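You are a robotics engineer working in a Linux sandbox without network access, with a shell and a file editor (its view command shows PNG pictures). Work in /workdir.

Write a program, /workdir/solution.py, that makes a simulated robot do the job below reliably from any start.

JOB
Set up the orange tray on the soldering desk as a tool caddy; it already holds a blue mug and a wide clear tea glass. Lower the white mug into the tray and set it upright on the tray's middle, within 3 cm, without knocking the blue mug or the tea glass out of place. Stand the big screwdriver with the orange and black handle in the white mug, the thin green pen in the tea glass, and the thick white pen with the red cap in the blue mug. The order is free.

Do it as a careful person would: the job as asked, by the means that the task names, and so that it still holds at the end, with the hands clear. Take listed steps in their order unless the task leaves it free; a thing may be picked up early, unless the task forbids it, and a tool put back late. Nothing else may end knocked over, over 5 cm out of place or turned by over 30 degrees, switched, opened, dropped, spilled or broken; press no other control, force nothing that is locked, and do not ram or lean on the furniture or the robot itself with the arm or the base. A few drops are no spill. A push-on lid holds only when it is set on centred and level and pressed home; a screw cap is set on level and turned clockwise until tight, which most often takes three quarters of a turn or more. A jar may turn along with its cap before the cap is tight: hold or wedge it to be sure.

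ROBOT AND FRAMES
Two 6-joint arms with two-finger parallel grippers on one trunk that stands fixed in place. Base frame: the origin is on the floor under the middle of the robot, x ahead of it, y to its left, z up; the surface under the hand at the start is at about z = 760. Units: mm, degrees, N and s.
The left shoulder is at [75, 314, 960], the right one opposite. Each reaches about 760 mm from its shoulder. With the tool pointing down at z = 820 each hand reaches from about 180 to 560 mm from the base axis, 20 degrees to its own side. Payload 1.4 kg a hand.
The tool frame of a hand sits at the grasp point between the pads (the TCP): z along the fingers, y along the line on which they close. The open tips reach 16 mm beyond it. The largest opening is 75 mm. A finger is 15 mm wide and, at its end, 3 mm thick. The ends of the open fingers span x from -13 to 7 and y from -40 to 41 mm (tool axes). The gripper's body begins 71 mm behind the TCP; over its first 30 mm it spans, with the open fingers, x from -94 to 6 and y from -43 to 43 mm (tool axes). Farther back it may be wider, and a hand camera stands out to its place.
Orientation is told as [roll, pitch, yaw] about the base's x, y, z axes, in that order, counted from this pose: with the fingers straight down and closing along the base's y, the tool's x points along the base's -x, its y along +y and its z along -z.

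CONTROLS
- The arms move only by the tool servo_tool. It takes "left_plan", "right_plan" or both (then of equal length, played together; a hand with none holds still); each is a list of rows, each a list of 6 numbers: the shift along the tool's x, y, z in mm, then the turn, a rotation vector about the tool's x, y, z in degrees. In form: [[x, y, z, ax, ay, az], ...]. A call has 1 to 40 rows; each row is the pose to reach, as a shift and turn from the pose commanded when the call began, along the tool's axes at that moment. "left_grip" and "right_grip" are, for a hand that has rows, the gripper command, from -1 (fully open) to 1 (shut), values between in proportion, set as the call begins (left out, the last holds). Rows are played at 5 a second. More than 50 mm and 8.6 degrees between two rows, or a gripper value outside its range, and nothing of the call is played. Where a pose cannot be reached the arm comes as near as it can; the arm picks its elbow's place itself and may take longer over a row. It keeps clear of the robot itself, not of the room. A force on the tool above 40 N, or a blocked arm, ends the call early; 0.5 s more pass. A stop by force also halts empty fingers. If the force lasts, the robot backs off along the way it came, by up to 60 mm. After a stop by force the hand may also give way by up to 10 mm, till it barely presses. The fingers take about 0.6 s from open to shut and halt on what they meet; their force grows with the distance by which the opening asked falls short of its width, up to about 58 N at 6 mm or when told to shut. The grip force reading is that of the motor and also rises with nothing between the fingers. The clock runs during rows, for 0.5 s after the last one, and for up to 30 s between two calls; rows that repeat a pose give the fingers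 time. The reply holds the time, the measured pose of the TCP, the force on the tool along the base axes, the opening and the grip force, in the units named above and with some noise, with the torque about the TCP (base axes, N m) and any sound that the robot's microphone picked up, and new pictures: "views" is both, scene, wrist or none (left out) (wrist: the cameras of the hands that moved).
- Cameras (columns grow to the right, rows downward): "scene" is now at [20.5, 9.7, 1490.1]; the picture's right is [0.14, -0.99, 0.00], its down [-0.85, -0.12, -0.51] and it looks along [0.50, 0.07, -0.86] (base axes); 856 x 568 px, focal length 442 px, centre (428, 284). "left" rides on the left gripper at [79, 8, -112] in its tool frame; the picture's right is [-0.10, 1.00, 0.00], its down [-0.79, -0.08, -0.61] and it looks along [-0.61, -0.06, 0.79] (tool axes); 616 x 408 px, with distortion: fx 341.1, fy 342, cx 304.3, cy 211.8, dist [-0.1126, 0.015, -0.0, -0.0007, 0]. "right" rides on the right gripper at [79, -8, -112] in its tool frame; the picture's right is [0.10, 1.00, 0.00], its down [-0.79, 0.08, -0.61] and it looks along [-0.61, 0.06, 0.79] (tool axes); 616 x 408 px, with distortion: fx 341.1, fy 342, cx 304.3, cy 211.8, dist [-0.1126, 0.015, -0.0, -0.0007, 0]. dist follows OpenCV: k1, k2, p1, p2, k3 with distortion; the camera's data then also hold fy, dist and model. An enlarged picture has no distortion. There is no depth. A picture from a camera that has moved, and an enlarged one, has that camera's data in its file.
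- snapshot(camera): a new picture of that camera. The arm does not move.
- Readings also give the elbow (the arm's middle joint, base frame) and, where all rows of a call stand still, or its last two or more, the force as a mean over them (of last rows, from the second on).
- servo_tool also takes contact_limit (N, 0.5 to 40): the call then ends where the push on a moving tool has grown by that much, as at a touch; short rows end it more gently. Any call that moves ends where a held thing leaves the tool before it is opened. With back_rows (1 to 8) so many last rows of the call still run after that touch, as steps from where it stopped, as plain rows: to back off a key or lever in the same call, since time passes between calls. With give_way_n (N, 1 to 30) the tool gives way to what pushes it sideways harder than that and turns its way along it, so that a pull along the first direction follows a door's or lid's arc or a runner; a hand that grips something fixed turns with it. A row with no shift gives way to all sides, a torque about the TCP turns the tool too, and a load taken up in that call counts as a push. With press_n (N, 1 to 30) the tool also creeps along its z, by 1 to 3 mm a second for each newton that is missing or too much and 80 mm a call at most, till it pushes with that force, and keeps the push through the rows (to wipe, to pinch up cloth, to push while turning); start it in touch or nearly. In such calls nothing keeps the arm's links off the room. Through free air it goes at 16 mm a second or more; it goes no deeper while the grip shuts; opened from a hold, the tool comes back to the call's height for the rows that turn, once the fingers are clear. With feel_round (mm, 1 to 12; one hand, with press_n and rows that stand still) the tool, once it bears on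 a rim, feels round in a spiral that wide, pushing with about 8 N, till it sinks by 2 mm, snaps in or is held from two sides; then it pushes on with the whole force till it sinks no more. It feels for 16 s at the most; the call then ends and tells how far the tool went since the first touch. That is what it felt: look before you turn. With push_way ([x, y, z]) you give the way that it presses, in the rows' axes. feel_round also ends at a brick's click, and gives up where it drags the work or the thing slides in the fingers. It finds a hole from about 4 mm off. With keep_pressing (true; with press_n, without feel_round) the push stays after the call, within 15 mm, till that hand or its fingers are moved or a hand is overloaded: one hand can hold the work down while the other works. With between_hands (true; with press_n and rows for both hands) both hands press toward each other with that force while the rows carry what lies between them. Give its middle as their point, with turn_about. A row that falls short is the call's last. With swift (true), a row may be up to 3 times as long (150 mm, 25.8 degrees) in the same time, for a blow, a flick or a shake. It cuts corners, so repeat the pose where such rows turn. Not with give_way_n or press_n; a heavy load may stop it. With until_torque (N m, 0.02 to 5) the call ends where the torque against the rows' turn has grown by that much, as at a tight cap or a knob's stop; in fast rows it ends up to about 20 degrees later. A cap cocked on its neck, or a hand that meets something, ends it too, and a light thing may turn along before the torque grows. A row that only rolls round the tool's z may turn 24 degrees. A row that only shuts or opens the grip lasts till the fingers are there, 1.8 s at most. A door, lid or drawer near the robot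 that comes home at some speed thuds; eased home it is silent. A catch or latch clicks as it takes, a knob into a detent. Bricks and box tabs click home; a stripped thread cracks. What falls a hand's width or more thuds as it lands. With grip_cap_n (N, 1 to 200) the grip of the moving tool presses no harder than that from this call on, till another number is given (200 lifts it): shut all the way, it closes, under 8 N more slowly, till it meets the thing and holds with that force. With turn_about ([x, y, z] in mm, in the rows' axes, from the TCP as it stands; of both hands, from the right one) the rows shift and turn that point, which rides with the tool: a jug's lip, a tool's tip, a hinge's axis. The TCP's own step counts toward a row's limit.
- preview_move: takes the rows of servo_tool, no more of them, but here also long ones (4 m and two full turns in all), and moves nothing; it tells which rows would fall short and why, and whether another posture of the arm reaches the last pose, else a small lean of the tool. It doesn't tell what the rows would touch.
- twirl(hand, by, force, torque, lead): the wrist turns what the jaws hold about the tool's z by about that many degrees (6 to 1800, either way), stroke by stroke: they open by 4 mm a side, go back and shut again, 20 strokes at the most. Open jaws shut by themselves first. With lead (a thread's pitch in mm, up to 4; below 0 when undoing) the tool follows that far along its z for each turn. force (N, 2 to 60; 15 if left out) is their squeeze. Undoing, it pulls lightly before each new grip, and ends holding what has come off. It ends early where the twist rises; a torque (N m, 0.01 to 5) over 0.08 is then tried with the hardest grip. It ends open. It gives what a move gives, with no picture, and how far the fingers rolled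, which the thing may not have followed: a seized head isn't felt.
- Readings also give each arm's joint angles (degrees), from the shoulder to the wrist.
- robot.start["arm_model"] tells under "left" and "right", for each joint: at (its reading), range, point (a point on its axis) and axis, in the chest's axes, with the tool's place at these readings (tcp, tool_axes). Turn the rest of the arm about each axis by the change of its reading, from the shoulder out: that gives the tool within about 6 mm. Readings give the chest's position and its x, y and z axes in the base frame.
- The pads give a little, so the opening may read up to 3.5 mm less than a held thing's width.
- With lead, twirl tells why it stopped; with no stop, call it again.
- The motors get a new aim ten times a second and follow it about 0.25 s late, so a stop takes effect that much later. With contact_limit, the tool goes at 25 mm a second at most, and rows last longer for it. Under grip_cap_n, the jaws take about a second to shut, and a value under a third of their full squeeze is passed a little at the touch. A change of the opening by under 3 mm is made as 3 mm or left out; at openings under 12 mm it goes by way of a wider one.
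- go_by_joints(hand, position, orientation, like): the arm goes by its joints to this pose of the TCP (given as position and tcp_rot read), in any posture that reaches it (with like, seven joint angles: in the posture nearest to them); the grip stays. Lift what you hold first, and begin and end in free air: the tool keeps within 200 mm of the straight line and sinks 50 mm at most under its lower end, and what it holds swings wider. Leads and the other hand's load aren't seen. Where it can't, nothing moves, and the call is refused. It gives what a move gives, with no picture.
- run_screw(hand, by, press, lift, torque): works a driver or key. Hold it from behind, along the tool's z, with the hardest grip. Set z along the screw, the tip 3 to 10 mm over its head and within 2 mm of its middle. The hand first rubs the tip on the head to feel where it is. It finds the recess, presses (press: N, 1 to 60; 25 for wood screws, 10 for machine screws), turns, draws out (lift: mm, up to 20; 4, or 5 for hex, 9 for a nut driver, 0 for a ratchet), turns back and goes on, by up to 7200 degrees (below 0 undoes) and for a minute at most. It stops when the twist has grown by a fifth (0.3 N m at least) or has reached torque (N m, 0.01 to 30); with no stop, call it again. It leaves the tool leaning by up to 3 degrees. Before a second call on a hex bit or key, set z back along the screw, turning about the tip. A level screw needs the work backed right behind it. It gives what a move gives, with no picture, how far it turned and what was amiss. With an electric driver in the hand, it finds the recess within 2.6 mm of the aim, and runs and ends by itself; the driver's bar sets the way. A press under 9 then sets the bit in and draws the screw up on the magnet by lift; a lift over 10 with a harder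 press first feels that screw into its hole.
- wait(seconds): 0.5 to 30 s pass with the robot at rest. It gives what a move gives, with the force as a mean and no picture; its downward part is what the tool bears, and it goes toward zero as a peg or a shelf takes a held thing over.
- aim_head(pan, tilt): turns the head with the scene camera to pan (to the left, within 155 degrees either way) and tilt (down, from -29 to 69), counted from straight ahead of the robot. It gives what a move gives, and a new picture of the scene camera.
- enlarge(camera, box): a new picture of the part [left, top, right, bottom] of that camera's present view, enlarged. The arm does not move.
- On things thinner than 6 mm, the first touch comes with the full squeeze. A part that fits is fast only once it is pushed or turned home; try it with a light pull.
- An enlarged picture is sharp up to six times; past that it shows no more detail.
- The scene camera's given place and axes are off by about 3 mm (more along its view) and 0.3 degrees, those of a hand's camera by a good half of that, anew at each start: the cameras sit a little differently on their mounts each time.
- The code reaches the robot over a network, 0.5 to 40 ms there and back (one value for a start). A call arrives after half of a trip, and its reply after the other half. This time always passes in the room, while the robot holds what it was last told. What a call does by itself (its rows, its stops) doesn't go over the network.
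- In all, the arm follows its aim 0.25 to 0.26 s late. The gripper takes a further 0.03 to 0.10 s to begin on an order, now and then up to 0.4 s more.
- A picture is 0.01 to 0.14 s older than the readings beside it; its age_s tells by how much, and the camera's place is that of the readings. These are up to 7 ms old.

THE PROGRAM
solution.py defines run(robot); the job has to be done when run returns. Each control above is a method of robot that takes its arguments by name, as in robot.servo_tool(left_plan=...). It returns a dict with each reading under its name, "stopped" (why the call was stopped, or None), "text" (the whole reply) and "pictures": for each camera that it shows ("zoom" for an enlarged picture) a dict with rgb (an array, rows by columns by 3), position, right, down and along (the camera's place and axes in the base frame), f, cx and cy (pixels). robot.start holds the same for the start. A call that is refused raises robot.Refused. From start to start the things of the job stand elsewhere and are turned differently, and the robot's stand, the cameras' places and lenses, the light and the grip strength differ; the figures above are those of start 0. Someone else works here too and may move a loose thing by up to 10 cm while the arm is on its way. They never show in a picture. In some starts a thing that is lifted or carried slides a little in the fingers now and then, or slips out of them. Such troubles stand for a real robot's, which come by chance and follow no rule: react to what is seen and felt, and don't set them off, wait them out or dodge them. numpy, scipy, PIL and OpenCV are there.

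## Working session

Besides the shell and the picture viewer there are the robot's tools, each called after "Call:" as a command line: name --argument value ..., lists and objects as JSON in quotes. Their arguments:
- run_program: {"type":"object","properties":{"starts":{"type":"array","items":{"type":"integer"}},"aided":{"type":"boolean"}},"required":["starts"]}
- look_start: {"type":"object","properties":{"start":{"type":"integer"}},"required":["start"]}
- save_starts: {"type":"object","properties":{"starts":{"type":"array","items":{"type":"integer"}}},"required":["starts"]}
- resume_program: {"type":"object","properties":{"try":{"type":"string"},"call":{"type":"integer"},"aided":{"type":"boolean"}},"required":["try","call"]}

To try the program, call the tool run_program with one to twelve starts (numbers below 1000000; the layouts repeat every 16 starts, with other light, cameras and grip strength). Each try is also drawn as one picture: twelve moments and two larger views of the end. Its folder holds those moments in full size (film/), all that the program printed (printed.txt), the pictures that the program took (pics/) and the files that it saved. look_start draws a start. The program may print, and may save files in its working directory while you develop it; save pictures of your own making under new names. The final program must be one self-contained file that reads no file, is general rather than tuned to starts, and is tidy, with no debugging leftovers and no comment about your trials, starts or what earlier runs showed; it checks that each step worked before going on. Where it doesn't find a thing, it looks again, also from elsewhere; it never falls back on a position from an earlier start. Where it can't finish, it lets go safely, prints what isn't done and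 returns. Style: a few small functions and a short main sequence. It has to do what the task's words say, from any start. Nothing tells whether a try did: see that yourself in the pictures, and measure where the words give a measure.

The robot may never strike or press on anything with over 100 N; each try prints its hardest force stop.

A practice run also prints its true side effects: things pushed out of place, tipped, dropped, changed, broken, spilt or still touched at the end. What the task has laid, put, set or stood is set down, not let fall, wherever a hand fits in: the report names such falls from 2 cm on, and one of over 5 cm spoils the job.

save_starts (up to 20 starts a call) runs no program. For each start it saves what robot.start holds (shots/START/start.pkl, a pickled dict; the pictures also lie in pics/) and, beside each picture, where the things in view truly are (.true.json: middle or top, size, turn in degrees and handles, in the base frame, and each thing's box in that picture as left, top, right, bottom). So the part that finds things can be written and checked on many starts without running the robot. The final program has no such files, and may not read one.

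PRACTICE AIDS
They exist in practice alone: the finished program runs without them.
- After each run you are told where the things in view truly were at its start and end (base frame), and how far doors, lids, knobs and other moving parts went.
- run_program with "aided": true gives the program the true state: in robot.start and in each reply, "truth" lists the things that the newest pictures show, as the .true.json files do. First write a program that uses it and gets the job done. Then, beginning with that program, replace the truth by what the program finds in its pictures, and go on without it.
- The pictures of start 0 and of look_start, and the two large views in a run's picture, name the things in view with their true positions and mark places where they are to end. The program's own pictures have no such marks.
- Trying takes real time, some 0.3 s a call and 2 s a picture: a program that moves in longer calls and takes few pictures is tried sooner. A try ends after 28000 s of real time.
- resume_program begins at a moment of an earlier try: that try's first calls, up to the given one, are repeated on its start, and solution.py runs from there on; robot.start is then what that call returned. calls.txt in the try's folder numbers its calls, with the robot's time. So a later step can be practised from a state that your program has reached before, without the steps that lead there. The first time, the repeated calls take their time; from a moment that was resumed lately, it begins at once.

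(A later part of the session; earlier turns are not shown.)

```bash
cd /workdir; cat dev/p2_see.py
```

```text
# ---------------------------------------------------------------- what the things look like

COLOURS = ORANGE, RED, GREEN, BLUE, WHITE, DARK, STEEL, LINE, BARE = range(9)


class Round:
    """A thing that is round about its z axis: rows of (z, radius, colour from here on)."""

    def __init__(self, name, profile, key, rest=None, grips=(), lean=20, least=None):
        self.name, self.key, self.rest, self.grips, self.lean, self.least = name, key, rest, grips, lean, least
        self.z, self.r, colours = (np.array(column) for column in zip(*profile))
        self.length = self.z[-1]
        self.skin = np.vstack([ring(int(self.radius(z)) + 3) * self.radius(z) + z * UP
                               for z in np.linspace(0, self.length, int(self.length / 7))])
        marks = []  # z, angle round the axis, way along it, whether it is a seam between two colours, colour
        along = np.arange(3, self.length - 2)
        share = np.cumsum(self.radius(along) ** 0.6)  # thick parts show best, and get the most marks
        for z in np.interp(np.linspace(0, share[-1], 24), share, along):
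            marks += [(z, side, 0, 0, colours[np.searchsorted(self.z, z) - 1]) for side in (-90, 90)]
        for i, z in enumerate(self.z):
            if i in (0, len(profile) - 1):
                marks += [(z, angle, 1 if i else -1, 0, colours[i]) for angle in self.arc(i)]
            elif colours[i] != colours[i - 1]:
                marks += [(z, angle, way, 1, colours[i - (way > 0)]) for angle in self.arc(i) for way in (-1, 1)]
        self.marks = (np.array(marks) * (1, np.pi / 180, 1, 1, 1)).T.astype(np.float32)

    def arc(self, row):
        return np.linspace(-80, 80, 25) if self.r[row] > 25 else (-25, 0, 25)

    def radius(self, z):
        return np.interp(z, self.z, self.r)

    def outline(self, poses, eye, gap):
        """For each pose: points just inside the edges seen from the eye, points just outside, the inner colours,
        and what each point is worth: nothing when the thing is seen end on."""
        z, angle, way, seam, colours = self.marks
        axis, sight = poses[:, :3, 2], poses[:, :3, 3] - eye
        away = sight - (sight * axis).sum(1, keepdims=True) * axis
        facing = pose(np.stack([unit(away), np.cross(axis, unit(away)), axis], -1), poses[:, :3, 3]).astype(np.float32)
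        across, along = norm(away, axis=1, keepdims=True).astype(np.float32), (sight * axis).sum(1, keepdims=True).astype(np.float32) + z
        r, cos, sin, distance = self.radius(z).astype(np.float32), np.cos(angle), np.sin(angle), np.hypot(across, along)
        wide = r / np.sqrt(np.maximum(1 - (way == 0) * (r / across) ** 2, 0.5))
        edge = np.stack(np.broadcast_arrays(-r * cos * np.where(seam > 0, 1, way * np.sign(along)), wide * sin, z), -1)
        onward = way * np.where(seam > 0, 1, cos) / distance
        normal = np.stack(np.broadcast_arrays(-onward * along, sin * (1 - seam), onward * across), -1)
        inward = np.where(way == 0, np.minimum(r, gap), gap)[:, None]
        inner, outer = moved(facing, edge - inward * normal), moved(facing, edge + gap * normal)
        return inner, outer, colours.astype(int), ramp(across / distance, 0.1, 0.3)


class Outline:
    """A thing known by fixed edges: their points, their outward normals and the colour within."""

    def __init__(self, name, points, normals, colour):
        self.name, self.points, self.normals, self.colour = name, points, normals, colour
        self.skin = np.vstack([points * (1, 1, share) for share in np.linspace(0, 1, 10)])

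    def outline(self, poses, eye, gap):
        inner = self.points if self.colour == LINE else self.points - gap * self.normals
        return moved(poses, inner), moved(poses, self.points + gap * self.normals), np.full(len(inner), self.colour), 1


TRAY_HALF, TRAY_HEIGHT, TRAY_FLOOR = np.array([149.0, 139.0, 0.0]), 60.0, 3.0
CUP_FLOOR, MUG_HEIGHT, GLASS_HEIGHT = 6.0, 95.0, 92.0


def tray_edges():
    sides = [(normal, np.cross(UP, normal)) for normal in ring(4)]
    rows = [((normal + share * along) * TRAY_HALF + height * UP, normal) for normal, along in sides
            for share in np.linspace(-0.97, 0.97, 32) for height in (0, TRAY_HEIGHT)]
    return np.array(rows).swapaxes(0, 1)


TRAY = Outline("orange tray", *tray_edges(), ORANGE)
GLASS = Outline("tea glass", np.tile(ring(40) * 38.7 + GLASS_HEIGHT * UP, (2, 1)), np.vstack([ring(40), -ring(40)]) * 2, LINE)
ARCH = ((50, 81), (56, 80), (62, 77), (67, 72), (71, 65), (73, 56))
HANDLE = Outline("handle", np.array([(x, y, z) for x, z in ARCH for y in (-6.5, 6.5)]), np.tile([(0, -1, 0), (0, 1, 0)], (6, 1)), WHITE)
WHITE_MUG = Round("white mug", [(0, 38, WHITE), (5, 39, WHITE), (95, 39, WHITE)], key=(50, WHITE))
WHITE_MUG.skin = np.vstack([WHITE_MUG.skin, np.stack(every((50, 62, 75), (-5, 5), (25, 50, 78)), -1)])
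BLUE_MUG = Round("blue mug", [(0, 38, BLUE), (5, 39, BLUE), (93, 39, WHITE), (95, 38, WHITE)], key=(40, BLUE))
# key: a place on the axis and its colour; rest: the heights of the axis' two ends when lying;
# grips: (place on the axis, whether the end at z = 0 goes down); least: the score that shows it to stand in its cup
SCREWDRIVER = Round("screwdriver", [(0, 2, DARK), (15, 2.7, STEEL), (102, 2.7, ORANGE), (106, 12, ORANGE), (125, 13, DARK),
                                    (150, 16.5, DARK), (186, 16.5, ORANGE), (198, 14, ORANGE), (204, 7, ORANGE)],
                    key=(155, DARK), rest=(8, 18), grips=[(155, True)], lean=25, least=0.41)
GREEN_PEN = Round("green pen", [(0, 1, STEEL), (18, 4.5, DARK), (51, 5, GREEN), (132, 5, STEEL), (134, 2, STEEL), (142, 2, STEEL)],
                  key=(90, GREEN), rest=(5, 5), grips=[(115, True), (31, False)], least=0.58)
WHITE_PEN = Round("white pen", [(0, 7.3, WHITE), (90, 7.5, RED), (128, 7.7, RED)],
                  key=(109, RED), rest=(7.5, 7.5), grips=[(112, True), (17, False)], least=0.31)
CUPS = {WHITE_PEN: BLUE_MUG, GREEN_PEN: GLASS, SCREWDRIVER: WHITE_MUG}


# ---------------------------------------------------------------- pictures

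def ramp(values, low, high):
    return np.clip((values - low) / (high - low), 0, 1)


def colour_maps(logs):
    """How well each pixel fits each colour, from 0 to 1.  The desk's own colour serves as the white balance."""
    red, blue, light = logs[..., 0] - logs[..., 1], logs[..., 2] - logs[..., 1], logs.max(-1)
    beige = (red > 0.03) & (red < 0.35) & (blue < -0.06) & (blue > -0.4) & (light > 4.7)
    desk = [np.median(each[beige]) for each in (red, blue, light)] if beige.mean() > 0.01 else (0.18, -0.17, 5.35)
    red, blue, light = red - desk[0], blue - desk[1], light - desk[2]
    red = np.where(logs[..., 0] > 5.55, np.maximum(red, -blue), red)  # overexposure clips the red first
    warm = red - blue
    maps = np.zeros((len(COLOURS),) + red.shape, np.float32)
    maps[RED] = ramp(red, 0.35, 0.7) * ramp(blue, -0.1, 0.1)
    maps[ORANGE] = ramp(warm, 0.2, 0.55) * ramp(red, 0.1, 0.25) * (1 - maps[RED])
    maps[GREEN] = ramp(-red, 0.22, 0.45) * ramp(-blue, -0.15, 0.0)
    maps[BLUE] = ramp(blue, 0.35, 0.6) * (1 - maps[RED])
    plain = 1 - maps.max(0)
    maps[DARK] = plain * ramp(-light, 0.5, 0.9)
    maps[WHITE] = plain * ramp(-light, 1.0, 0.6) * (0.3 + 0.7 * ramp(-warm, 0.04, 0.18))
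    maps[STEEL] = plain * np.maximum(ramp(-warm, 0.04, 0.18), ramp(-light, 0.2, 0.5))
    maps[LINE] = ramp(cv2.morphologyEx(logs[..., 0], cv2.MORPH_BLACKHAT, np.ones((9, 9))), 0.03, 0.4)
    maps[BARE] = (np.abs(red) < 0.16) & (warm > -0.13) & (warm < 0.3) & (light > -0.6)
    return maps


def hand_parts(opening):
    """Points on the two fingers, the gripper's body, its camera and the wrist, in the tool's frame."""
    blade = [(x, z) for z, back in ((16, -6), (4, -17), (-10, -29), (-25, -42), (-42, -62), (-57, -100))
             for x in np.linspace(6, back, 2 - back // 25)]
    fingers = [np.array([(x, side * (opening / 2 + out * (8 - 0.3 * z)), z) for x, z in blade for out in (0, 1)])
               for side in (-1, 1)]
    body = np.stack(every(np.linspace(-98, 6, 5), np.linspace(-48, 48, 5), (-71, -100)), -1)
    camera = np.array([(x, y, z) for x, z in ((101, -119), (86, -104), (71, -119), (86, -134), (40, -115)) for y in (-20, 0, 20)])
    return *fingers, body, camera, np.vstack([ring(12) * 45 + (-44, 0, z) for z in (-130, -165, -200)])


class View:
    """A picture with its camera, and which of its pixels are clear of the hand."""

    def __init__(self, picture):
        logs = np.log(cv2.GaussianBlur(picture["rgb"].astype(np.float32), (0, 0), 0.8) + 12)
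        self.picture, self.maps = picture, colour_maps(logs)
        self.tints = logs @ np.float32([[0, 2, 0], [1, -2, -2], [0, 0, 2]])
        self.camera = pose(np.array([picture["right"], picture["down"], picture["along"]]).T, picture["position"])
        self.clear = np.ones(self.maps.shape[1:], np.float32)

    def cover(self, points, rim=4):
        """A mask of what the points enclose in the picture, with a rim of some pixels."""
        corners = cv2.convexHull(np.clip(self.pixels(points), -9999, 9999).astype(np.int32))
        return cv2.dilate(cv2.fillConvexPoly(np.zeros_like(self.clear), corners, 1), np.ones((2 * rim + 1,) * 2))

    def hide(self, place, parts):
        for part in parts:
            self.clear *= 1 - self.cover(moved(place, part))
        return self

    def hide_wall(self, mug):
        """Leaves of a mug only its mouth to be looked through."""
        mouth = ring(24) * 37 + MUG_HEIGHT * UP
        self.clear *= 1 - self.cover(moved(mug, BLUE_MUG.skin), 0) + self.cover(moved(mug, mouth), 0) > 0.5

    @property
    def eye(self):
        return self.camera[:3, 3]

    def pixels(self, points):
        matrix, lens = inv(self.camera).astype(np.float32), self.picture
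        x, y, z = (matrix[:3, :3] @ points.reshape(-1, 3).astype(np.float32).T + matrix[:3, 3:]).reshape(3, *points.shape[:-1])
        x, y = x / np.maximum(z, 1), y / np.maximum(z, 1)
        k1, k2 = map(float, lens.get("dist", (0, 0))[:2])
        square = np.minimum(x * x + y * y, 3)
        bend = 1 + square * (k1 + k2 * square)
        return np.stack([x * bend * lens["f"] + lens["cx"], y * bend * lens.get("fy", lens["f"]) + lens["cy"]], -1).astype(np.float32)

    def read(self, image, points):
        """The image's values at a table of points, 0 outside it."""
        return cv2.remap(image, self.pixels(points), None, cv2.INTER_LINEAR)

    def contrast(self, shape, poses, gap):
        """For each pose and edge point: how much more of the right colour lies inside than outside,
        how much the two sides differ at all, and whether the point shows."""
        pixel = norm(poses[0, :3, 3] - self.eye) / self.picture["f"]
        inner, outer, colours, weight = shape.outline(poses, self.eye, float(np.hypot(gap, pixel)))
        pixels = self.pixels(np.vstack([inner, outer]))
        sides = lambda image: np.split(cv2.remap(image, pixels, None, cv2.INTER_LINEAR), 2)
        shown, step = np.multiply(*sides(self.clear)) * weight, np.subtract(*sides(self.tints))
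        step = ramp(np.sqrt(np.einsum("ijk,ijk->ij", step, step)), 0.04, 0.25)
        pixels[..., 1] += colours * len(self.clear)
        return np.subtract(*sides(self.maps.reshape(-1, self.clear.shape[1]))) * shown, step * shown, shown

    def score(self, shape, poses, gap=2.0):
        colour, step, shown = self.contrast(shape, poses, gap)
        return (0.65 * colour + 0.35 * step).sum(1) / (0.5 * shown.sum(1) + 0.5 * shown.shape[1])

    def match(self, shape, place, lenience=0):
        """The mean contrast in colour over the part of the outline that shows; with lenience, any contrast counts in part."""
        colour, step, shown = self.contrast(shape, place[None], 2.0)
        return (colour + lenience * (step - colour)).sum() / max(shown.sum(), 0.15 * shown.size)


def optimise(score, spread, blur=4.5, caution=0.003):
    """The offsets, of about the given spread, with the best score(offsets, gap), by ever narrower sampling."""
    random, spread, count = np.random.default_rng(0), np.array(spread, float), np.count_nonzero(spread)
    best = np.zeros((30, len(spread)))
    for noise in np.geomspace(1.4, 0.03, 22):
        pairs = best[random.integers(len(best), size=(3, 110 * count))]
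        tried = np.vstack([best, pairs[0] + 0.6 * (pairs[1] - pairs[2]) + noise * random.standard_normal(pairs[0].shape) * (spread > 0)])
        best = tried[np.argsort(caution * (tried ** 2).sum(1) - score(tried * spread, max(blur * noise * 0.7, 1.3)))[:10 * count]]
    return best.mean(0) * spread


def nudged(place, offsets, pivot):
    """A pose shifted and turned, along and about the pivot's axes."""
    return pivot @ to_pose(offsets) @ inv(pivot) @ place


def refine(view, shape, place, spread, blur=4.5):
    """Fits a pose to a picture; spread is the doubt in its shift and turn along the base axes."""
    pivot = pose(at=middle(shape, place))
    return nudged(place, optimise(lambda rows, gap: view.score(shape, nudged(place, rows, pivot), gap), spread, blur), pivot)


def middle(shape, place):
    return moved(place, shape.skin.mean(0)[None])[0]


def grid(centre, half, step, z):
    x, y = (np.arange(-h, h + 1, step) + c for c, h in zip(centre, half))
    return np.stack(np.broadcast_arrays(x[:, None], y, z), -1)


def best_fit(view, shape, places, spread, least):
    """Refines the most likely of many poses, and returns the best if it matches well enough."""
    if len(places) == 0:
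        return None
    scores = np.concatenate([view.score(shape, part, 4.0) for part in np.array_split(places, len(places) // 3000 + 1)])
    fits = []
    for _ in range(3):
        start = places[scores.argmax()]
        fits.append(refine(view, shape, start, spread))
        scores[norm(places[:, :3, 3] - start[:3, 3], axis=1) < 25] = -1
    fit = max(fits, key=lambda place: view.score(shape, place[None])[0])
    return fit if view.match(shape, fit) > least else None


def lying(stick, at, heading):
    """The pose of a stick that lies with its middle over a point; its x axis points up."""
    slope = np.degrees((stick.rest[1] - stick.rest[0]) / stick.length)
    centre = np.asarray(at) * (1, 1, 0) + (DESK + np.mean(stick.rest)) * UP
    return pose(turn("ZYZ", heading, 90 - slope, 180), centre) @ pose(at=-stick.length / 2 * UP)


def standing(stick, foot, way, tip_down, spin=0):
    """Poses of a stick that rises from its foot along a way."""
    x, y, z = np.moveaxis(way, -1, 0)
    upright = pose(turn("ZYZ", np.degrees(np.arctan2(y, x)), np.degrees(np.arctan2(np.hypot(x, y), z)), spin), foot)
    return upright if tip_down else upright @ pose(turn("X", 180), stick.length * UP)


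def find_standing(view, stick, cup):
    feet = np.vstack([ring(14) * 28, ring(6) * 14])[:, None] + CUP_FLOOR * UP
    rim = ring(32) * (36 - stick.radius(100)) + MUG_HEIGHT * UP
    places = np.vstack([standing(stick, feet + cup[:3, 3], rim - feet, tip_down) for _, tip_down in stick.grips])
    place = best_fit(view, stick, places.reshape(-1, 4, 4), (2, 2, 2, 3, 3, 0), 0.1)
    return place if place is not None and view.score(stick, place[None])[0] > stick.least else None


def find_lying(view, stick, centre, half):
    z, colour = stick.key
    spots = grid(centre, half, 4 if stick.radius(z) < 10 else 8, DESK + stick.rest[1])
    spots = spots[view.read(view.maps[colour], spots) > 0.5]
    places = lying(stick, spots[:, None], np.arange(0, 360, 8)) @ pose(at=(stick.length / 2 - z) * UP)
    return best_fit(view, stick, places.reshape(-1, 4, 4), (5, 5, 0, 0, 0, 4), 0.42)


def find_mug(view, mug, centre, half, others):
    z, colour = mug.key
    spots = grid(centre, half, 5, DESK)
    spots = spots[view.read(view.maps[colour], spots + z * UP) > 0.4]
    for other in others:
        spots = spots[norm(spots - other[:3, 3], axis=1) > 70]
    place = best_fit(view, mug, pose(at=spots + 2 * UP), (4, 4, 0, 0, 0, 0), 0.33)
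    return turn_to_handle(view, place) if mug is WHITE_MUG and place is not None else place


def turn_to_handle(view, mug):
    """The mug's pose with x toward its handle.  A handle that does not stand out faces the camera."""
    places = mug @ pose(turn("Z", np.arange(0, 360, 4)))
    scores = view.score(HANDLE, places, 3.0)
    return places[scores.argmax() if scores.max() > 0.15 else (places[:, :3, 0] @ (view.eye - mug[:3, 3])).argmax()]


def find_tray(view):
    spots = grid((550, 0), (250, 450), 10, DESK)
    filled = cv2.blur(view.read(view.maps[ORANGE], spots + 30 * UP), (27, 29))
    places = pose(turn("Z", np.arange(-44, 45, 8)), spots.reshape(-1, 3)[np.argsort(-filled.ravel())[:80], None])
    return best_fit(view, TRAY, places.reshape(-1, 4, 4), (8, 8, 0, 0, 0, 4), 0.2)


def find_glass(view, tray):
    spots = moved(tray, grid((0, 0), TRAY_HALF[:2] - 30, 2, TRAY_FLOOR)).reshape(-1, 3)
    return best_fit(view, GLASS, pose(at=spots), (1.5, 1.5, 0, 0, 0, 0), 0.25)


def find_front(view):
    """The x of the desk's front edge."""
    spots = grid((500, 0), (300, 400), 5, DESK)
    bare = (view.read(view.maps[BARE], spots) > 0.5).mean(1)
    return spots[(bare > 0.6 * bare.max()).argmax(), 0, 0]


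def find_clutter(view, places, front):
    """Points that other things may take up: each column on the desk, as far up as it hides the bare desk."""
    bare = cv2.morphologyEx(view.maps[BARE], cv2.MORPH_CLOSE, np.ones((3, 3)))
    known = np.max([bare] + [view.cover(moved(place, shape.skin), 3) for shape, place in places.items()], axis=0)
    columns = grid((front + 280, 0), (255, 750), 8, DESK).reshape(-1, 1, 3) + np.arange(0, 116, 8)[:, None] * UP
    taken = np.cumprod(view.read(1 - known, columns) > 0.5, axis=1) > 0
    return columns[:, 1:][taken[:, 1:]]
```

```bash
cd /workdir; cat dev/p3_plan.py
```

```text
# ---------------------------------------------------------------- planning

HEAD = np.array([20.0, 0.0, 1490.0])


def spread_for(shape):
    """How wide the fingers open round a thing."""
    return 40 if shape is WHITE_MUG else 2 * shape.r.max() + 25


def rim_grips(mug):
    """Hand poses in the mug's frame that pinch its wall beside the handle, and what speaks against each.
    A deep pinch on the side away from the desk's front edge is the safest."""
    azimuth, tilt, way, depth = every(np.arange(55, 306, 10), (15, 25, 33, 40), (-90, 90), (34, 42, 50))
    tips = np.stack([36 + 0 * depth, np.sign(way) * depth * np.tan(np.radians(tilt - 20)) / 2, MUG_HEIGHT - depth], -1)
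    grips = pose(turn("Z", azimuth)) @ hand_pose(tips, way, tilt) @ pose(at=-16 * UP)
    toward_edge = np.maximum(-(mug[:3, :3] @ turn("Z", azimuth))[:, 0, 0], 0)
    return grips, np.abs(tilt - 25) / 5 + (50 - depth) / 3 + 20 * toward_edge


def stick_grips(stick, z):
    """Hand poses in a lying stick's frame that hold it at z with the fingertips on the desk, and what speaks against each."""
    pitch, side, way = every(np.arange(-30, 31, 6), np.arange(-24, 25, 4), (0, 180))
    height = np.interp(z, (0, stick.length), stick.rest)
    bite = (height - (spread_for(stick) / 2 + 3) * np.abs(np.sin(np.radians(side)))) / np.cos(np.radians(side))
    depth = bite / np.cos(np.radians(pitch)) - 6 * np.abs(np.tan(np.radians(pitch)))
    grips = pose(turn("ZY", side, -90) @ turn("ZY", way, pitch), z * UP) @ pose(at=(depth - 16)[:, None] * UP)
    fit = bite > 0.4 * height
    return grips[fit], (8 * (1 - bite / height) + np.abs(pitch) / 30)[fit]


class Room:
    """What stands on the desk, as points."""

    def __init__(self, clutter, places):
        self.tree = cKDTree(np.vstack([clutter] + [moved(place, shape.skin) for shape, place in places.items()]))

    def clearance(self, poses, points):
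        return np.minimum(self.tree.query(moved(poses, points), distance_upper_bound=30)[0].min(-1), 30)

    def round_hand(self, hands, opening):
        """The room between the hand and the things, and between all of it but the fingers and the desk."""
        parts = hand_parts(opening)
        return np.minimum(self.clearance(hands, np.vstack(parts)), moved(hands, np.vstack(parts[2:]))[..., 2].min(-1) - DESK)


def worth(room):
    """Little room counts heavily against a pose, and none rules it out."""
    return np.where(room > 2, 12 * np.log(np.clip(room, 2, 30) / 30), -np.inf)


def awkwardness(hands):
    """A hand that lies flat sags and hangs low, and one that is seen from behind hides what it holds."""
    tilt = np.degrees(np.arccos(np.clip(-hands[:, 2, 2], -1, 1)))
    side_on = np.abs((unit(HEAD - hands[:, :3, 3]) * hands[:, :3, 1]).sum(1))
    return np.maximum(tilt - 55, 0) / 2.5 + np.maximum(tilt - 70, 0) + 25 * ramp(tilt, 25, 45) * np.maximum(0.45 - side_on, 0)


class Goals:
    """Poses that a thing may end in within a target, the poses from which it is lowered to them, and what speaks against each."""

    def __init__(self, shape, target, ends, entries, costs):
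        self.target, self.ends, self.entries, self.costs = target, ends, entries, costs
        self.opening = 12 if shape is WHITE_MUG else spread_for(shape) - 10

    def rate(self, arm, room, grip, least=-80):
        hands = self.ends @ grip
        margin = np.minimum(arm.margin(hands), arm.margin(raised(self.entries, 25) @ grip))
        merits = worth(4 * margin) - awkwardness(hands) - self.costs
        hopeful = merits > least
        merits[hopeful] += worth(room.round_hand(hands[hopeful], self.opening))
        return np.where(hopeful, merits, -np.inf)


def goals_in_tray(room, tray):
    way, aside, shift = every((0, 180), np.arange(-40, 41, 10), (-3, 0, 3))
    ends = tray @ pose(turn("Z", way + aside), np.stack([way / 11 - 8, shift, TRAY_FLOOR + 0 * way], -1))
    clearance = room.clearance(ends, WHITE_MUG.skin[WHITE_MUG.skin[:, 2] > 10])
    return Goals(WHITE_MUG, TRAY, ends, raised(ends, MUG_HEIGHT + 15), -worth(clearance))


def goals_in_cup(arm, stick, cup, tip_down):
    """The stick leans a little, so that it has not far to go when it is let go."""
    aside, lean, spin = every(np.arange(-60, 61, 15), np.arange(5, stick.lean + 1, 5), np.arange(0, 360, 15))
    way = turn("ZY", heading_of(cup[:3, 3] - arm.base) + aside, lean)[:, :, 2]
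    foot = cup[:3, 3] + CUP_FLOOR * UP - 50 * way / way[:, 2:] * (1, 1, 0)
    ends, mouth = standing(stick, foot, way, tip_down, spin), cup[:3, 3] + (MUG_HEIGHT + 28) * UP
    return Goals(stick, CUPS[stick], ends, pose(at=mouth - foot) @ ends, np.abs(stick.lean - 5 - lean) / 4)


def goals_on_desk(arm, room, stick, front):
    """Free places well on the desk where a stick lies across the arm's reach, the way it is best taken up."""
    reach, swing, across = every((380, 410, 440, 470, 500), np.arange(-30, 51, 8), (-110, -90, -70, 70, 90, 110))
    ends = lying(stick, arm.base + turn("Z", swing)[:, :, 0] * reach[:, None], swing + across)
    clearance = np.minimum(room.clearance(ends, stick.skin[::5]), moved(ends, stick.skin)[..., 0].min(1) - front - 35)
    return Goals(stick, None, ends, raised(ends, 45), -worth(clearance - 15) + reach / 20)


def choose_grip(arm, desk, shape, grips, costs, goals):
    """The merit of the best grip that suits both where the thing is and where it goes, and that grip.
    Grips like those that have failed more than once are shunned."""
    room, hands = desk.room(shape), desk.places[shape] @ grips
    failures = sum(norm(to_row(inv(grip) @ grips), axis=1) < 35 for each, grip in desk.failed_grips if each is shape)
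    costs = costs + 12 * np.maximum(failures - 1, 0)
    merits = worth(4 * arm.margin(raised(hands, 15))) + worth(room.round_hand(hands, spread_for(shape))) - costs
    best = (-100, None)
    for i in np.argsort(-merits):
        if merits[i] > best[0]:
            merit = merits[i] + goals.rate(arm, room, grips[i], best[0] - merits[i]).max()
            best = max(best, (merit, grips[i]), key=lambda each: each[0])
    return best


def plan_mug(arm, desk):
    """The grip on the white mug and its goals."""
    goals = goals_in_tray(desk.room(WHITE_MUG), desk.places[TRAY])
    return choose_grip(arm, desk, WHITE_MUG, *rim_grips(desk.places[WHITE_MUG]), goals)[1], goals


def plan_stick(arm, desk, stick):
    """The grip on a stick and its goals: in its cup or, where it lies too awkwardly for that, first elsewhere on the desk."""
    plans = []
    for z, tip_down in stick.grips:
        goals = goals_in_cup(arm, stick, desk.places[CUPS[stick]], tip_down)
        grips, costs = stick_grips(stick, z)
        plans.append((*choose_grip(arm, desk, stick, grips, costs + (0 if tip_down else 4), goals), goals))
    merit, grip, goals = max(plans, key=lambda plan: plan[0])
    if merit < (-100 if stick in desk.laid_anew else -35):
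        goals = goals_on_desk(arm, desk.room(stick), stick, desk.front)
        merit, grip = choose_grip(arm, desk, stick, *stick_grips(stick, stick.key[0]), goals)
    return grip, goals
```

```bash
cd /workdir; cat dev/p4_job.py; cat dev/spy.py; cat dev/build.sh
```

```text
# ---------------------------------------------------------------- the job

def is_upright(place):
    return abs(place[2, 2]) > 0.5


class Desk:
    """Where the things are."""

    def __init__(self, robot):
        self.robot, self.scene, self.front = robot, None, 0
        self.places, self.clutter, self.stowed = {}, np.zeros((0, 3)), {}
        self.laid_anew, self.failed_grips = set(), []

    def room(self, without):
        return Room(self.clutter, {shape: place for shape, place in self.places.items() if shape is not without})

    def zoom(self, centre, half):
        u, v = self.scene.pixels(np.array([centre]))[0]
        size = half * self.scene.picture["f"] / norm(centre - self.scene.eye)
        rows, columns = self.scene.clear.shape
        box = np.clip([u - 1.5 * size, v - size, u + 1.5 * size, v + size], 0, (columns, rows) * 2)
        return View(self.robot.enlarge(camera="scene", box=box.astype(int).tolist())["pictures"]["zoom"])

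    def locate(self, shape, view, centre):
        """The poses in which a picture may show a thing: round a point, or in its cup."""
        cups = {cup: self.places[cup] for cup in CUPS.values() if cup in self.places and cup is not shape}
        if shape is GLASS:
            return [find_glass(view, self.places[TRAY])]
        if shape not in CUPS:
            return [find_mug(view, shape, centre, (170, 210), cups.values())]
        for mug in cups.keys() - {GLASS}:
            view.hide_wall(cups[mug])
        near_cup = CUPS[shape] in cups and norm(cups[CUPS[shape]][:3, 3] - centre) < 200
        return [find_lying(view, shape, centre, (210, 230)), find_standing(view, shape, cups[CUPS[shape]]) if near_cup else None]

    def look_for(self, shape, looks):
        """Notes where the pictures show a thing best.  Less shows of a stick that stands, so that gets a head start."""
        fits = [(view.score(shape, place[None])[0] + 0.15 * is_upright(place), place)
                for view, centre in looks for place in self.locate(shape, view, centre) if place is not None]
        if fits:
            self.places[shape] = max(fits, key=lambda fit: fit[0])[1]
        self.stowed = {stick: self.places[stick] for stick in CUPS if self.is_done(stick)}

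    def survey(self):
        """Finds the things anew with the head's camera."""
        for pan in (0, 35, -35):
            self.scene = View(self.robot.aim_head(pan=pan, tilt=55)["pictures"]["scene"])
            if (tray := find_tray(self.scene)) is not None:
                break
        else:
            self.places = {}
            raise Setback("the tray is not to be seen")
        spots = tray[:3, 3] + np.outer((0, -340, 330), (0, 1, 0))
        looks = [(self.zoom(spot + 25 * UP, half), spot) for spot, half in zip(spots, (190, 215, 215))]
        self.places = {TRAY: refine(looks[0][0], TRAY, tray, (3, 3, 0, 0, 0, 1)), **self.stowed}
        for shape in (GLASS, BLUE_MUG, WHITE_MUG, *CUPS):
            self.look_for(shape, looks[:1] if shape is GLASS else looks)
        self.front = find_front(self.scene)
        self.clutter = find_clutter(self.scene, self.places, self.front)

    def has_moved(self, shape, view):
        """Whether a picture shows a thing clearly better at some way from its place."""
        place = self.places[shape]
        fits = np.array([refine(view, shape, place, (doubt, doubt, 0, 0, 0, 0), 1.5 * doubt ** 0.5) for doubt in (3, 40)])
        near, far = view.score(shape, fits)
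        return far > near + 0.25 and norm((fits[1] - place)[:3, 3]) > 12 and view.match(shape, fits[1]) > 0.4

    def is_done(self, shape):
        if shape not in self.places:
            return False
        if shape is WHITE_MUG:
            return norm((self.places[shape] - self.places[TRAY])[:2, 3]) < 21
        return is_upright(self.places[shape])

    def is_due(self, shape):
        """The screwdriver waits for its mug, and the mug is not moved with the screwdriver in it."""
        if shape in (SCREWDRIVER, WHITE_MUG) and self.is_done(SCREWDRIVER):
            return False
        return not self.is_done(shape) and (shape is not SCREWDRIVER or self.is_done(WHITE_MUG))


class Worker(Arm):
    """An arm with its camera, and the thing that it holds; self.grip is the hand's pose in that thing's frame."""

    def __init__(self, robot, side, desk):
        super().__init__(robot, side)
        self.desk, self.held, self.grip, self.origin, self.parked = desk, None, None, None, False

    def points(self):
        """Points on the hand and on what it holds, in the tool's frame."""
        load = [moved(inv(self.grip), self.held.skin[::3])] if self.held else []
        return np.vstack([*hand_parts(self.opening), *load])

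    def rise_to(self, height):
        """Lifts the lowest point of the hand and its load to a height over the desk."""
        missing = DESK + height - moved(self.hand, self.points())[:, 2].min()
        if missing > 5:
            self.lift(missing)

    def travel(self, goal):
        """Goes by the arch that keeps clearest of everything, and what is held over the desk."""
        self.parked, self.shift = False, np.zeros(3)
        if norm(self.lag()[:3]) > 12 or norm(self.lag()[3:]) > 2:
            self.command = self.read_pose()
        room, points = self.desk.room(self.held), self.points()

        def cost(angles):
            path = self.hands_at(angles)
            sagged = raised(path, -12)
            clear = np.min([room.clearance(sagged, points), moved(sagged, points)[..., 2].min(1) - DESK, 30 * self.margin(path)], axis=0)
            over_edge = np.maximum(self.desk.front + 40 - path[:, 0, 3], 0) * bool(self.held)
            return ((30 - clear) ** 2).sum() + over_edge.sum() + path[:, 2, 3].max()

        self.play(self.hands(min((self.sweep(goal, bow) for bow in range(0, 36, 4)), key=cost)))

    def view(self):
        self.play([self.command], views="wrist")
        view = View(self.reading["pictures"][self.side])
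        view.camera = self.hand @ inv(self.read_pose()) @ view.camera
        return view.hide(self.hand, hand_parts(self.opening)[2 if self.held in CUPS else 0:3])

    def look_at(self, spot, tilt):
        outward = unit((spot - self.base) * (1, 1, 0))
        self.travel(self.within_reach(hand_pose(spot - 130 * outward + 270 * UP, heading_of(outward), tilt)))
        return self.view()

    def calibrate(self):
        """Learns once where the hand truly is, from how its camera sees the tray and the cups."""
        if self.offsets.any():
            return
        marks = {shape: place for shape, place in self.desk.places.items() if shape in (TRAY, GLASS, BLUE_MUG)}
        view, hand = self.look_at(marks[TRAY][:3, 3], 22), self.hand
        rows = optimise(lambda rows, gap: sum(view.score(shape, nudged(place, rows, hand), gap) for shape, place in marks.items()),
                        (8, 8, 8, 2.5, 2.5, 2.5), blur=14)
        if np.mean([view.match(shape, nudged(place, rows, hand)) for shape, place in marks.items()]) < 0.2:
            raise Setback(f"the {self.side} hand's camera does not make out the tray")
        self.offsets = self.joints(hand @ inv(to_pose(rows))) - self.joints(hand)

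    def sight(self, shape, grip, doubt):
        """Finds a thing with the hand's camera.  It stands where it was surveyed, so a small shift is the hand's error."""
        view, place = self.view(), self.desk.places[shape]
        seen = refine(view, shape, place, (doubt, doubt, doubt, 0, 0, doubt / 2 * (shape in CUPS)), blur=2 * doubt)
        expected, found = ((each @ grip)[:3, 3] - view.eye for each in (place, seen))
        shift = expected - found * expected[2] / found[2]
        if view.match(shape, seen, 0.35) < 0.29 or norm(shift) > 25:
            raise Setback(f"the {shape.name} is no longer where it was")
        self.shift += shift
        self.desk.places[shape] = pose(at=expected - found) @ seen

    def check_hold(self, target=None):
        """Finds, with the hand's camera and the head's, how the thing sits in the fingers and where the hand is.
        Returns by how many millimetres the thing has moved in the fingers."""
        shape, hand, place = self.held, self.hand, self.hand @ inv(self.grip)
        wrist, scene = self.view(), self.desk.zoom(middle(shape, place), 130)
        scene.hide(hand, hand_parts(self.opening)).hide(pose(), self.limbs())
        if target and self.desk.has_moved(target, scene):
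            raise Setback(f"the {target.name} is no longer where it was")

        def score(rows, gap):
            places = nudged(place, rows[:, :6], hand)
            return wrist.score(shape, places, gap) + scene.score(shape, pose(at=rows[:, 6:]) @ places, 1.5 * gap)

        fits = np.array([optimise(score, (slid, 1, slid / 2, 1.5, 1.5 * slid, 1.5, 5, 5, 4), 7, 0.012) for slid in (2.5, 10)])
        rows = fits[(score(fits, 2.0) - (0, 0.15)).argmax()]
        seen = nudged(place, rows[:6], hand)
        self.grip, self.shift = inv(seen) @ hand, self.shift + rows[6:]
        return norm(moved(seen, shape.skin) - moved(place, shape.skin), axis=1).max()

    def touch_down(self, stick, grip):
        """Brings the open fingers down on the desk on both sides of a stick; returns the grip that they will have."""
        for _ in range(3):
            above = self.lower(self.desk.places[stick] @ grip)
            if abs(above) > 20:
                raise Setback(f"the fingers do not reach the desk beside the {stick.name}")
            self.shift -= above * UP
            self.sight(stick, grip, 3)
            _, aside, along = (inv(self.desk.places[stick]) @ self.hand - grip)[:3, 3]
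            if abs(aside) < 7 and abs(along) < 6:
                return pose(at=along * UP) @ grip
            self.lift(30)
        raise Setback(f"the fingers do not come to stand round the {stick.name}")

    def take(self, shape, grip):
        is_mug, places = shape is WHITE_MUG, self.desk.places
        self.set_opening(spread_for(shape))
        over = pose((places[shape] @ grip)[:3, :3], middle(shape, places[shape])) @ pose(at=(15, 0, -155 if is_mug else -105))
        self.travel(self.within_reach(over))
        self.sight(shape, grip, 7)
        self.settle(self.within_reach(raised(places[shape] @ grip, 80 if is_mug else 45)))
        self.sight(shape, grip, 3)
        if is_mug:
            self.settle(raised(places[shape] @ grip, 62))
            self.settle(places[shape] @ grip, contact_limit=9)
        else:
            grip = self.touch_down(shape, grip)
        self.set_opening(0)
        if self.opening < 3:
            raise Setback(f"the fingers missed the {shape.name}")
        self.held, self.grip, self.origin = shape, grip, places[shape]
        self.lift(115 if is_mug else 55)
        if self.check_hold() > 25:
            raise Setback(f"the {shape.name} has slid in the fingers")

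    def put(self, goals):
        room = self.desk.room(self.held)
        for _ in range(4):
            merits = goals.rate(self, room, self.grip)
            if merits.max() == -np.inf:
                break
            entry, end = goals.entries[merits.argmax()], goals.ends[merits.argmax()]
            self.travel(raised(entry, 25) @ self.grip)
            if self.check_hold(goals.target) > 15:
                continue
            self.settle(entry @ self.grip)
            above = self.lower(end @ self.grip, unit((entry - end)[:3, 3]))
            if above < 22:
                self.desk.places[self.held] = end
                return self.let_go()
            self.lift((entry - end)[2, 3] - above)
        raise Setback(f"the {self.held.name} does not go down into its place")

    def let_go(self):
        self.held = None
        self.set_opening(self.opening + 14, rise=8)
        self.lift(90)

    def clear_away(self):
        """Sets down what the hand still holds where it came from, and takes the arm out of the way."""
        if self.held and self.opening > 3:
            self.rise_to(120)
            self.travel(raised(self.origin, 60) @ self.grip)
            self.lower(self.origin @ self.grip)
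            self.let_go()
        if not self.parked:
            self.held = None
            self.rise_to(170)
            self.travel(hand_pose((200, 560 * self.sign, 960), 50 * self.sign, 0))
            self.parked = True


def search(desk, arms, shape):
    """Looks for a thing that the head's camera has missed with the hands' cameras, from above the tray and beside it."""
    for aside in (-40, 40, -300, 300, -550, 550):
        if shape not in desk.places and TRAY in desk.places:
            spot = desk.places[TRAY][:3, 3] + (0, aside, 0)
            arm = arms[aside < 0]
            arm.calibrate()
            arm.set_opening(75)
            desk.look_for(shape, [(arm.look_at(spot, 14), spot)])
            arm.clear_away()
    if shape not in desk.places:
        raise Setback(f"the {shape.name} is nowhere to be seen")


def bring(desk, arms, shape):
    """Takes a thing to its place, or first to where it can be gripped for that."""
    for each in (shape, CUPS.get(shape, shape)):
        search(desk, arms, each)
    if desk.is_done(shape):
        return
    arm = min(arms, key=lambda arm: norm(arm.base - middle(shape, desk.places[shape])))
    arm.calibrate()
    grip, goals = plan_stick(arm, desk, shape) if shape in CUPS else plan_mug(arm, desk)
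    if grip is None:
        raise Setback(f"no grip on the {shape.name} can be reached")
    desk.failed_grips.append((shape, grip))
    arm.take(shape, grip)
    arm.put(goals)
    desk.failed_grips.pop()
    if goals.target is None:
        desk.laid_anew.add(shape)


def attempt(robot, step, *arguments):
    """Runs a step; returns whether it went through."""
    try:
        step(*arguments)
    except (Setback, robot.Refused) as setback:
        print("Setback:", setback)
        return False
    return True


def take_stock(robot, desk, arms):
    for step in (*(arm.clear_away for arm in arms), desk.survey):
        any(attempt(robot, step) for _ in range(3))


def run(robot):
    desk, things = Desk(robot), (WHITE_MUG, *CUPS)
    arms = [Worker(robot, side, desk) for side in ("left", "right")]
    take_stock(robot, desk, arms)
    for shape in 2 * things:
        for _ in range(3):
            if desk.is_due(shape):
                attempt(robot, bring, desk, arms, shape)
                take_stock(robot, desk, arms)
    print("Not in place:", ", ".join(shape.name for shape in things if not desk.is_done(shape)) or "nothing")


# ======== DEV ONLY ========
import pickle, time, traceback, sys, resource
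np.set_printoptions(precision=1, suppress=True, linewidth=200)
LOG, SHOTS, STATE = [], [], {'n': 0, 'truth': None, 't': 0}
class Spy:
    def __init__(s, r): s._r = r; s.start = r.start; s.Refused = r.Refused
    def __getattr__(s, k):
        def call(**a):
            rep = getattr(s._r, k)(**a); STATE['n'] += 1; STATE['t'] = rep.get('t', STATE['t'])
            if rep.get('truth'): STATE['truth'] = rep['truth']
            if rep.get('heard'): print('SOUND', rep['heard'])
            for x in rep:
                if 'out of reach' in x: say('SHORT', rep[x][:110])
            if rep.get('stopped'): say('STOPPED', rep['stopped'])
            LOG.append((k, a, {x: y for x, y in rep.items() if x not in ('pictures', 'truth', 'text')}))
            return rep
        return call
OUT = open('trace.txt', 'w')
def say(*a): _print(f"[{STATE['n']} t{STATE['t']:.0f}]", *a, file=OUT, flush=True)
_print = print
def print(*a): say(*a); _print(*a)
def overlay(tag, view, items):
    im = view.picture['rgb'].copy()
    im[view.clear < .5] = im[view.clear < .5] // 4 * 3 + np.uint8((0, 0, 50))
    for shape, place, *col in items:
        if place is None: continue
        for u, v in view.pixels(shape.outline(place[None], view.eye, 0.01)[0][0]):
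            if abs(u) < 5000 and abs(v) < 5000: cv2.circle(im, (int(u * 16), int(v * 16)), 22, col[0] if col else (0, 255, 255), -1, cv2.LINE_AA, 4)
    im = cv2.resize(im, (616, 408), interpolation=cv2.INTER_AREA)
    cv2.putText(im, f"{STATE['n']} {tag}", (4, 16), 0, .55, (0, 0, 0), 3); cv2.putText(im, f"{STATE['n']} {tag}", (4, 16), 0, .55, (255, 255, 0), 1)
    SHOTS.append(cv2.imencode('.jpg', im[..., ::-1])[1])
VIEWS, CASES = [], []
def pack(v): return dict(picture={k: (cv2.imencode('.png', x)[1] if k == 'rgb' else x) for k, x in v.picture.items()}, camera=v.camera, clear=np.packbits(v.clear > .5))
def wrap(cls, name, after, before=None, views=False):
    f = getattr(cls, name)
    def g(self, *a, **k):
        if views: VIEWS.clear()
        pre = before(self, *a, **k) if before else None; r = None; ok = False
        try:
            r = f(self, *a, **k); ok = True
            return r
        finally:
            try: after(self, pre, r if ok else 'FAILED', list(VIEWS), *a, **k)
            except Exception: traceback.print_exc(file=sys.stdout)
            if views: VIEWS.clear()
    setattr(cls, name, g)
_vi = View.__init__
def _init(self, *a, **k): _vi(self, *a, **k); VIEWS.append(self)
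View.__init__ = _init
NAMES = {'orange tray': 'dispatch tray', 'tea glass': 'tea glass', 'screwdriver': 'cross screwdriver', 'green pen': 'pen', 'white pen': 'flux pen', 'white mug': 'mug', 'blue mug': 'mug'}
def case(kind, views, **k): CASES.append(dict(kind=kind, n=STATE['n'], views=[pack(v) for v in views], truth=STATE['truth'], **k))
def named(P): return {s.name: p for s, p in P.items()}
def centre_of(s, p): return moved(p, np.array([(18, 0, 47.5) if s is WHITE_MUG else (0, 0, s.length / 2)]))[0]
def a_survey(d, pre, r, V, *a, **k):
    case('survey', V, places=named(d.places), clutter=d.clutter, front=d.front)
    say('survey', r if r is not None else '', f'front {d.front:.0f}', '|'.join(f"{s.name.split()[-1][:3] if s in (TRAY, GLASS, SCREWDRIVER) else s.name[0] + s.name[-3:]} {middle(s, p).round(0).astype(int).tolist()} {heading_of(p[:3, 2] if s in CUPS else p[:3, 0]):.0f} m{max(v.match(s, p) for v in V[1:]):.2f}".replace(', ', ',') for s, p in d.places.items()))
    for v in V[1:3]:
        overlay('survey', v, list(d.places.items()) + ([(HANDLE, d.places[WHITE_MUG])] if WHITE_MUG in d.places else []))
wrap(Desk, 'survey', a_survey, views=True)
def recam(v, arm): v.camera = arm.hand @ inv(arm.read_pose()) @ pose(np.array([v.picture[k] for k in ('right', 'down', 'along')]).T, v.picture['position'])
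def a_cal(arm, pre, r, V):
    if not V: return
    P = arm.desk.places; v = V[-1]; case('calibrate', V, places=named(P), side=arm.side, read=arm.read_pose(), hand=arm.hand)
    recam(v, arm)
    say('calibrate', arm.side, arm.offsets, 'err', arm.hand[:3, 3] - arm.read_pose()[:3, 3], [f'{v.match(s, P[s]):.2f}' for s in (TRAY, GLASS, BLUE_MUG) if s in P]); overlay('calibrate', v, list(P.items()))
wrap(Worker, 'calibrate', a_cal, views=True)
def a_sight(arm, pre, r, V, shape, *a, **k):
    P = arm.desk.places; v = V[-1]; case('sight', V, shape=shape.name, before=pre[1], after=P.get(shape), hand0=pre[0], hand=arm.hand, args=a, opening=arm.opening, read=arm.read_pose(), side=arm.side, shift=arm.shift.copy())
    recam(v, arm); seen = refine(v, shape, P[shape], (3, 3, 6, 0, 0, 1))
    say('sight', shape.name, r if r is not None else '', 'shift', arm.shift, f'turn {to_row(P[shape] @ inv(pre[1]))[5]:.1f} m{v.match(shape, seen):.2f} dz {(seen - P[shape])[2, 3]:.1f}')
    overlay('sight', v, [(shape, seen)])
wrap(Worker, 'sight', a_sight, lambda arm, shape, *a, **k: (arm.hand, arm.desk.places[shape]), views=True)
def a_hold(arm, pre, r, V, *a, **k):
    shape = pre[2]
    if len(V) < 2: return
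    case('hold', V, shape=shape.name, hand0=pre[0], grip0=pre[1], hand=arm.hand, grip=arm.grip, opening=arm.opening, places=named(arm.desk.places), read=arm.read_pose(), side=arm.side, shift=arm.shift.copy())
    recam(V[0], arm); place = arm.hand @ inv(arm.grip); mid = centre_of(shape, place)
    T = [np.array(t['centre']) - mid for t in STATE['truth'] or [] if t['name'] == NAMES[shape.name] and 'centre' in t]
    say('hold', shape.name, r if isinstance(r, str) else f'{r:.0f}', 'in hand', to_row(inv(arm.grip) @ pre[1]), 'shift', arm.shift, *[f'{v.match(shape, place):.2f}/{v.contrast(shape, place[None], 2.)[2].mean():.1f}' for v in V], 'w', arm.opening, 'err', min(T, key=norm).round() if T else '')
    for v in V: overlay('hold', v, [(shape, place)])
wrap(Worker, 'check_hold', a_hold, lambda arm, *a, **k: (arm.hand, arm.grip, arm.held), views=True)
def a_lower(arm, pre, r, V, goal, *a, **k):
    say('lower ->', r if isinstance(r, str) else round(r), 'off', (arm.hand - goal)[:2, 3], 'rot', to_row(inv(goal) @ arm.hand)[3:], 'z', pre[1], [round(l[2][arm.side + '_position'][2]) for l in LOG[pre[0]:]], 'F', [l[2][arm.side + '_wrist_force'][2] for l in LOG[pre[0]:]])
wrap(Arm, 'lower', a_lower, lambda arm, *a, **k: (len(LOG), round(arm.read_pose()[2, 3])))
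wrap(Arm, 'set_opening', lambda arm, pre, r, V, w, **k: w == 0 and say('shut ->', arm.opening))
wrap(Arm, 'settle', lambda arm, pre, r, V, goal, *a, **k: (r or norm((arm.hand - goal)[:3, 3] * (1, 1, .4)) > 4) and say('settle', r, len(LOG) - pre, (arm.hand - goal)[:3, 3]), lambda *a, **k: len(LOG))
wrap(Worker, 'take', lambda *a, **k: None, lambda arm, shape, grip: say('TAKE', shape.name, arm.side, 'joints', arm.joints(arm.desk.places[shape] @ grip).round(), 'grip', grip[:3, 3].round(), grip[:3, 2].round(2) * 100))
wrap(Worker, 'let_go', lambda *a, **k: None, lambda arm: say('LET GO joints', arm.joints(arm.hand).round(), arm.hand[:3, 3].round(), f'tilt {np.degrees(np.arccos(-arm.hand[2, 2])):.0f}'))
def a_look(d, pre, r, V, shape, looks):
    if len(looks) == 1 and 'dist' in looks[0][0].picture:
        say('search', shape.name, d.places[shape][:3, 3] if shape in d.places else None); case('search', [looks[0][0]], shape=shape.name, places=named(d.places), spot=looks[0][1]); overlay('search', looks[0][0], list(d.places.items())); VIEWS.clear()
wrap(Desk, 'look_for', a_look)
_run = run
def run(robot):
    t0 = time.process_time()
    try: _run(Spy(robot))
    except Exception: traceback.print_exc(file=sys.stdout)
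    say('cpu', round(time.process_time() - t0), 'MB', resource.getrusage(0).ru_maxrss // 1024)
    pickle.dump((LOG, CASES), open('log.pkl', 'wb'))
    for i in range(0, len(SHOTS), 9):
        ims = [cv2.imdecode(s, 1) for s in SHOTS[i:i + 9]]; ims += [ims[0] * 0] * (-len(ims) % 3)
        cv2.imwrite(f'sheet{i // 9}.jpg', np.vstack([np.hstack(ims[k:k + 3]) for k in range(0, len(ims), 3)]))
#!/bin/bash
# build.sh [dev]
cd /workdir/dev; cat p1_arm.py p2_see.py p3_plan.py p4_job.py > ../solution.py
[ "$1" = dev ] && cat spy.py >> ../solution.py
python -c "exec(open('/workdir/solution.py').read())" && wc -l ../solution.py
```

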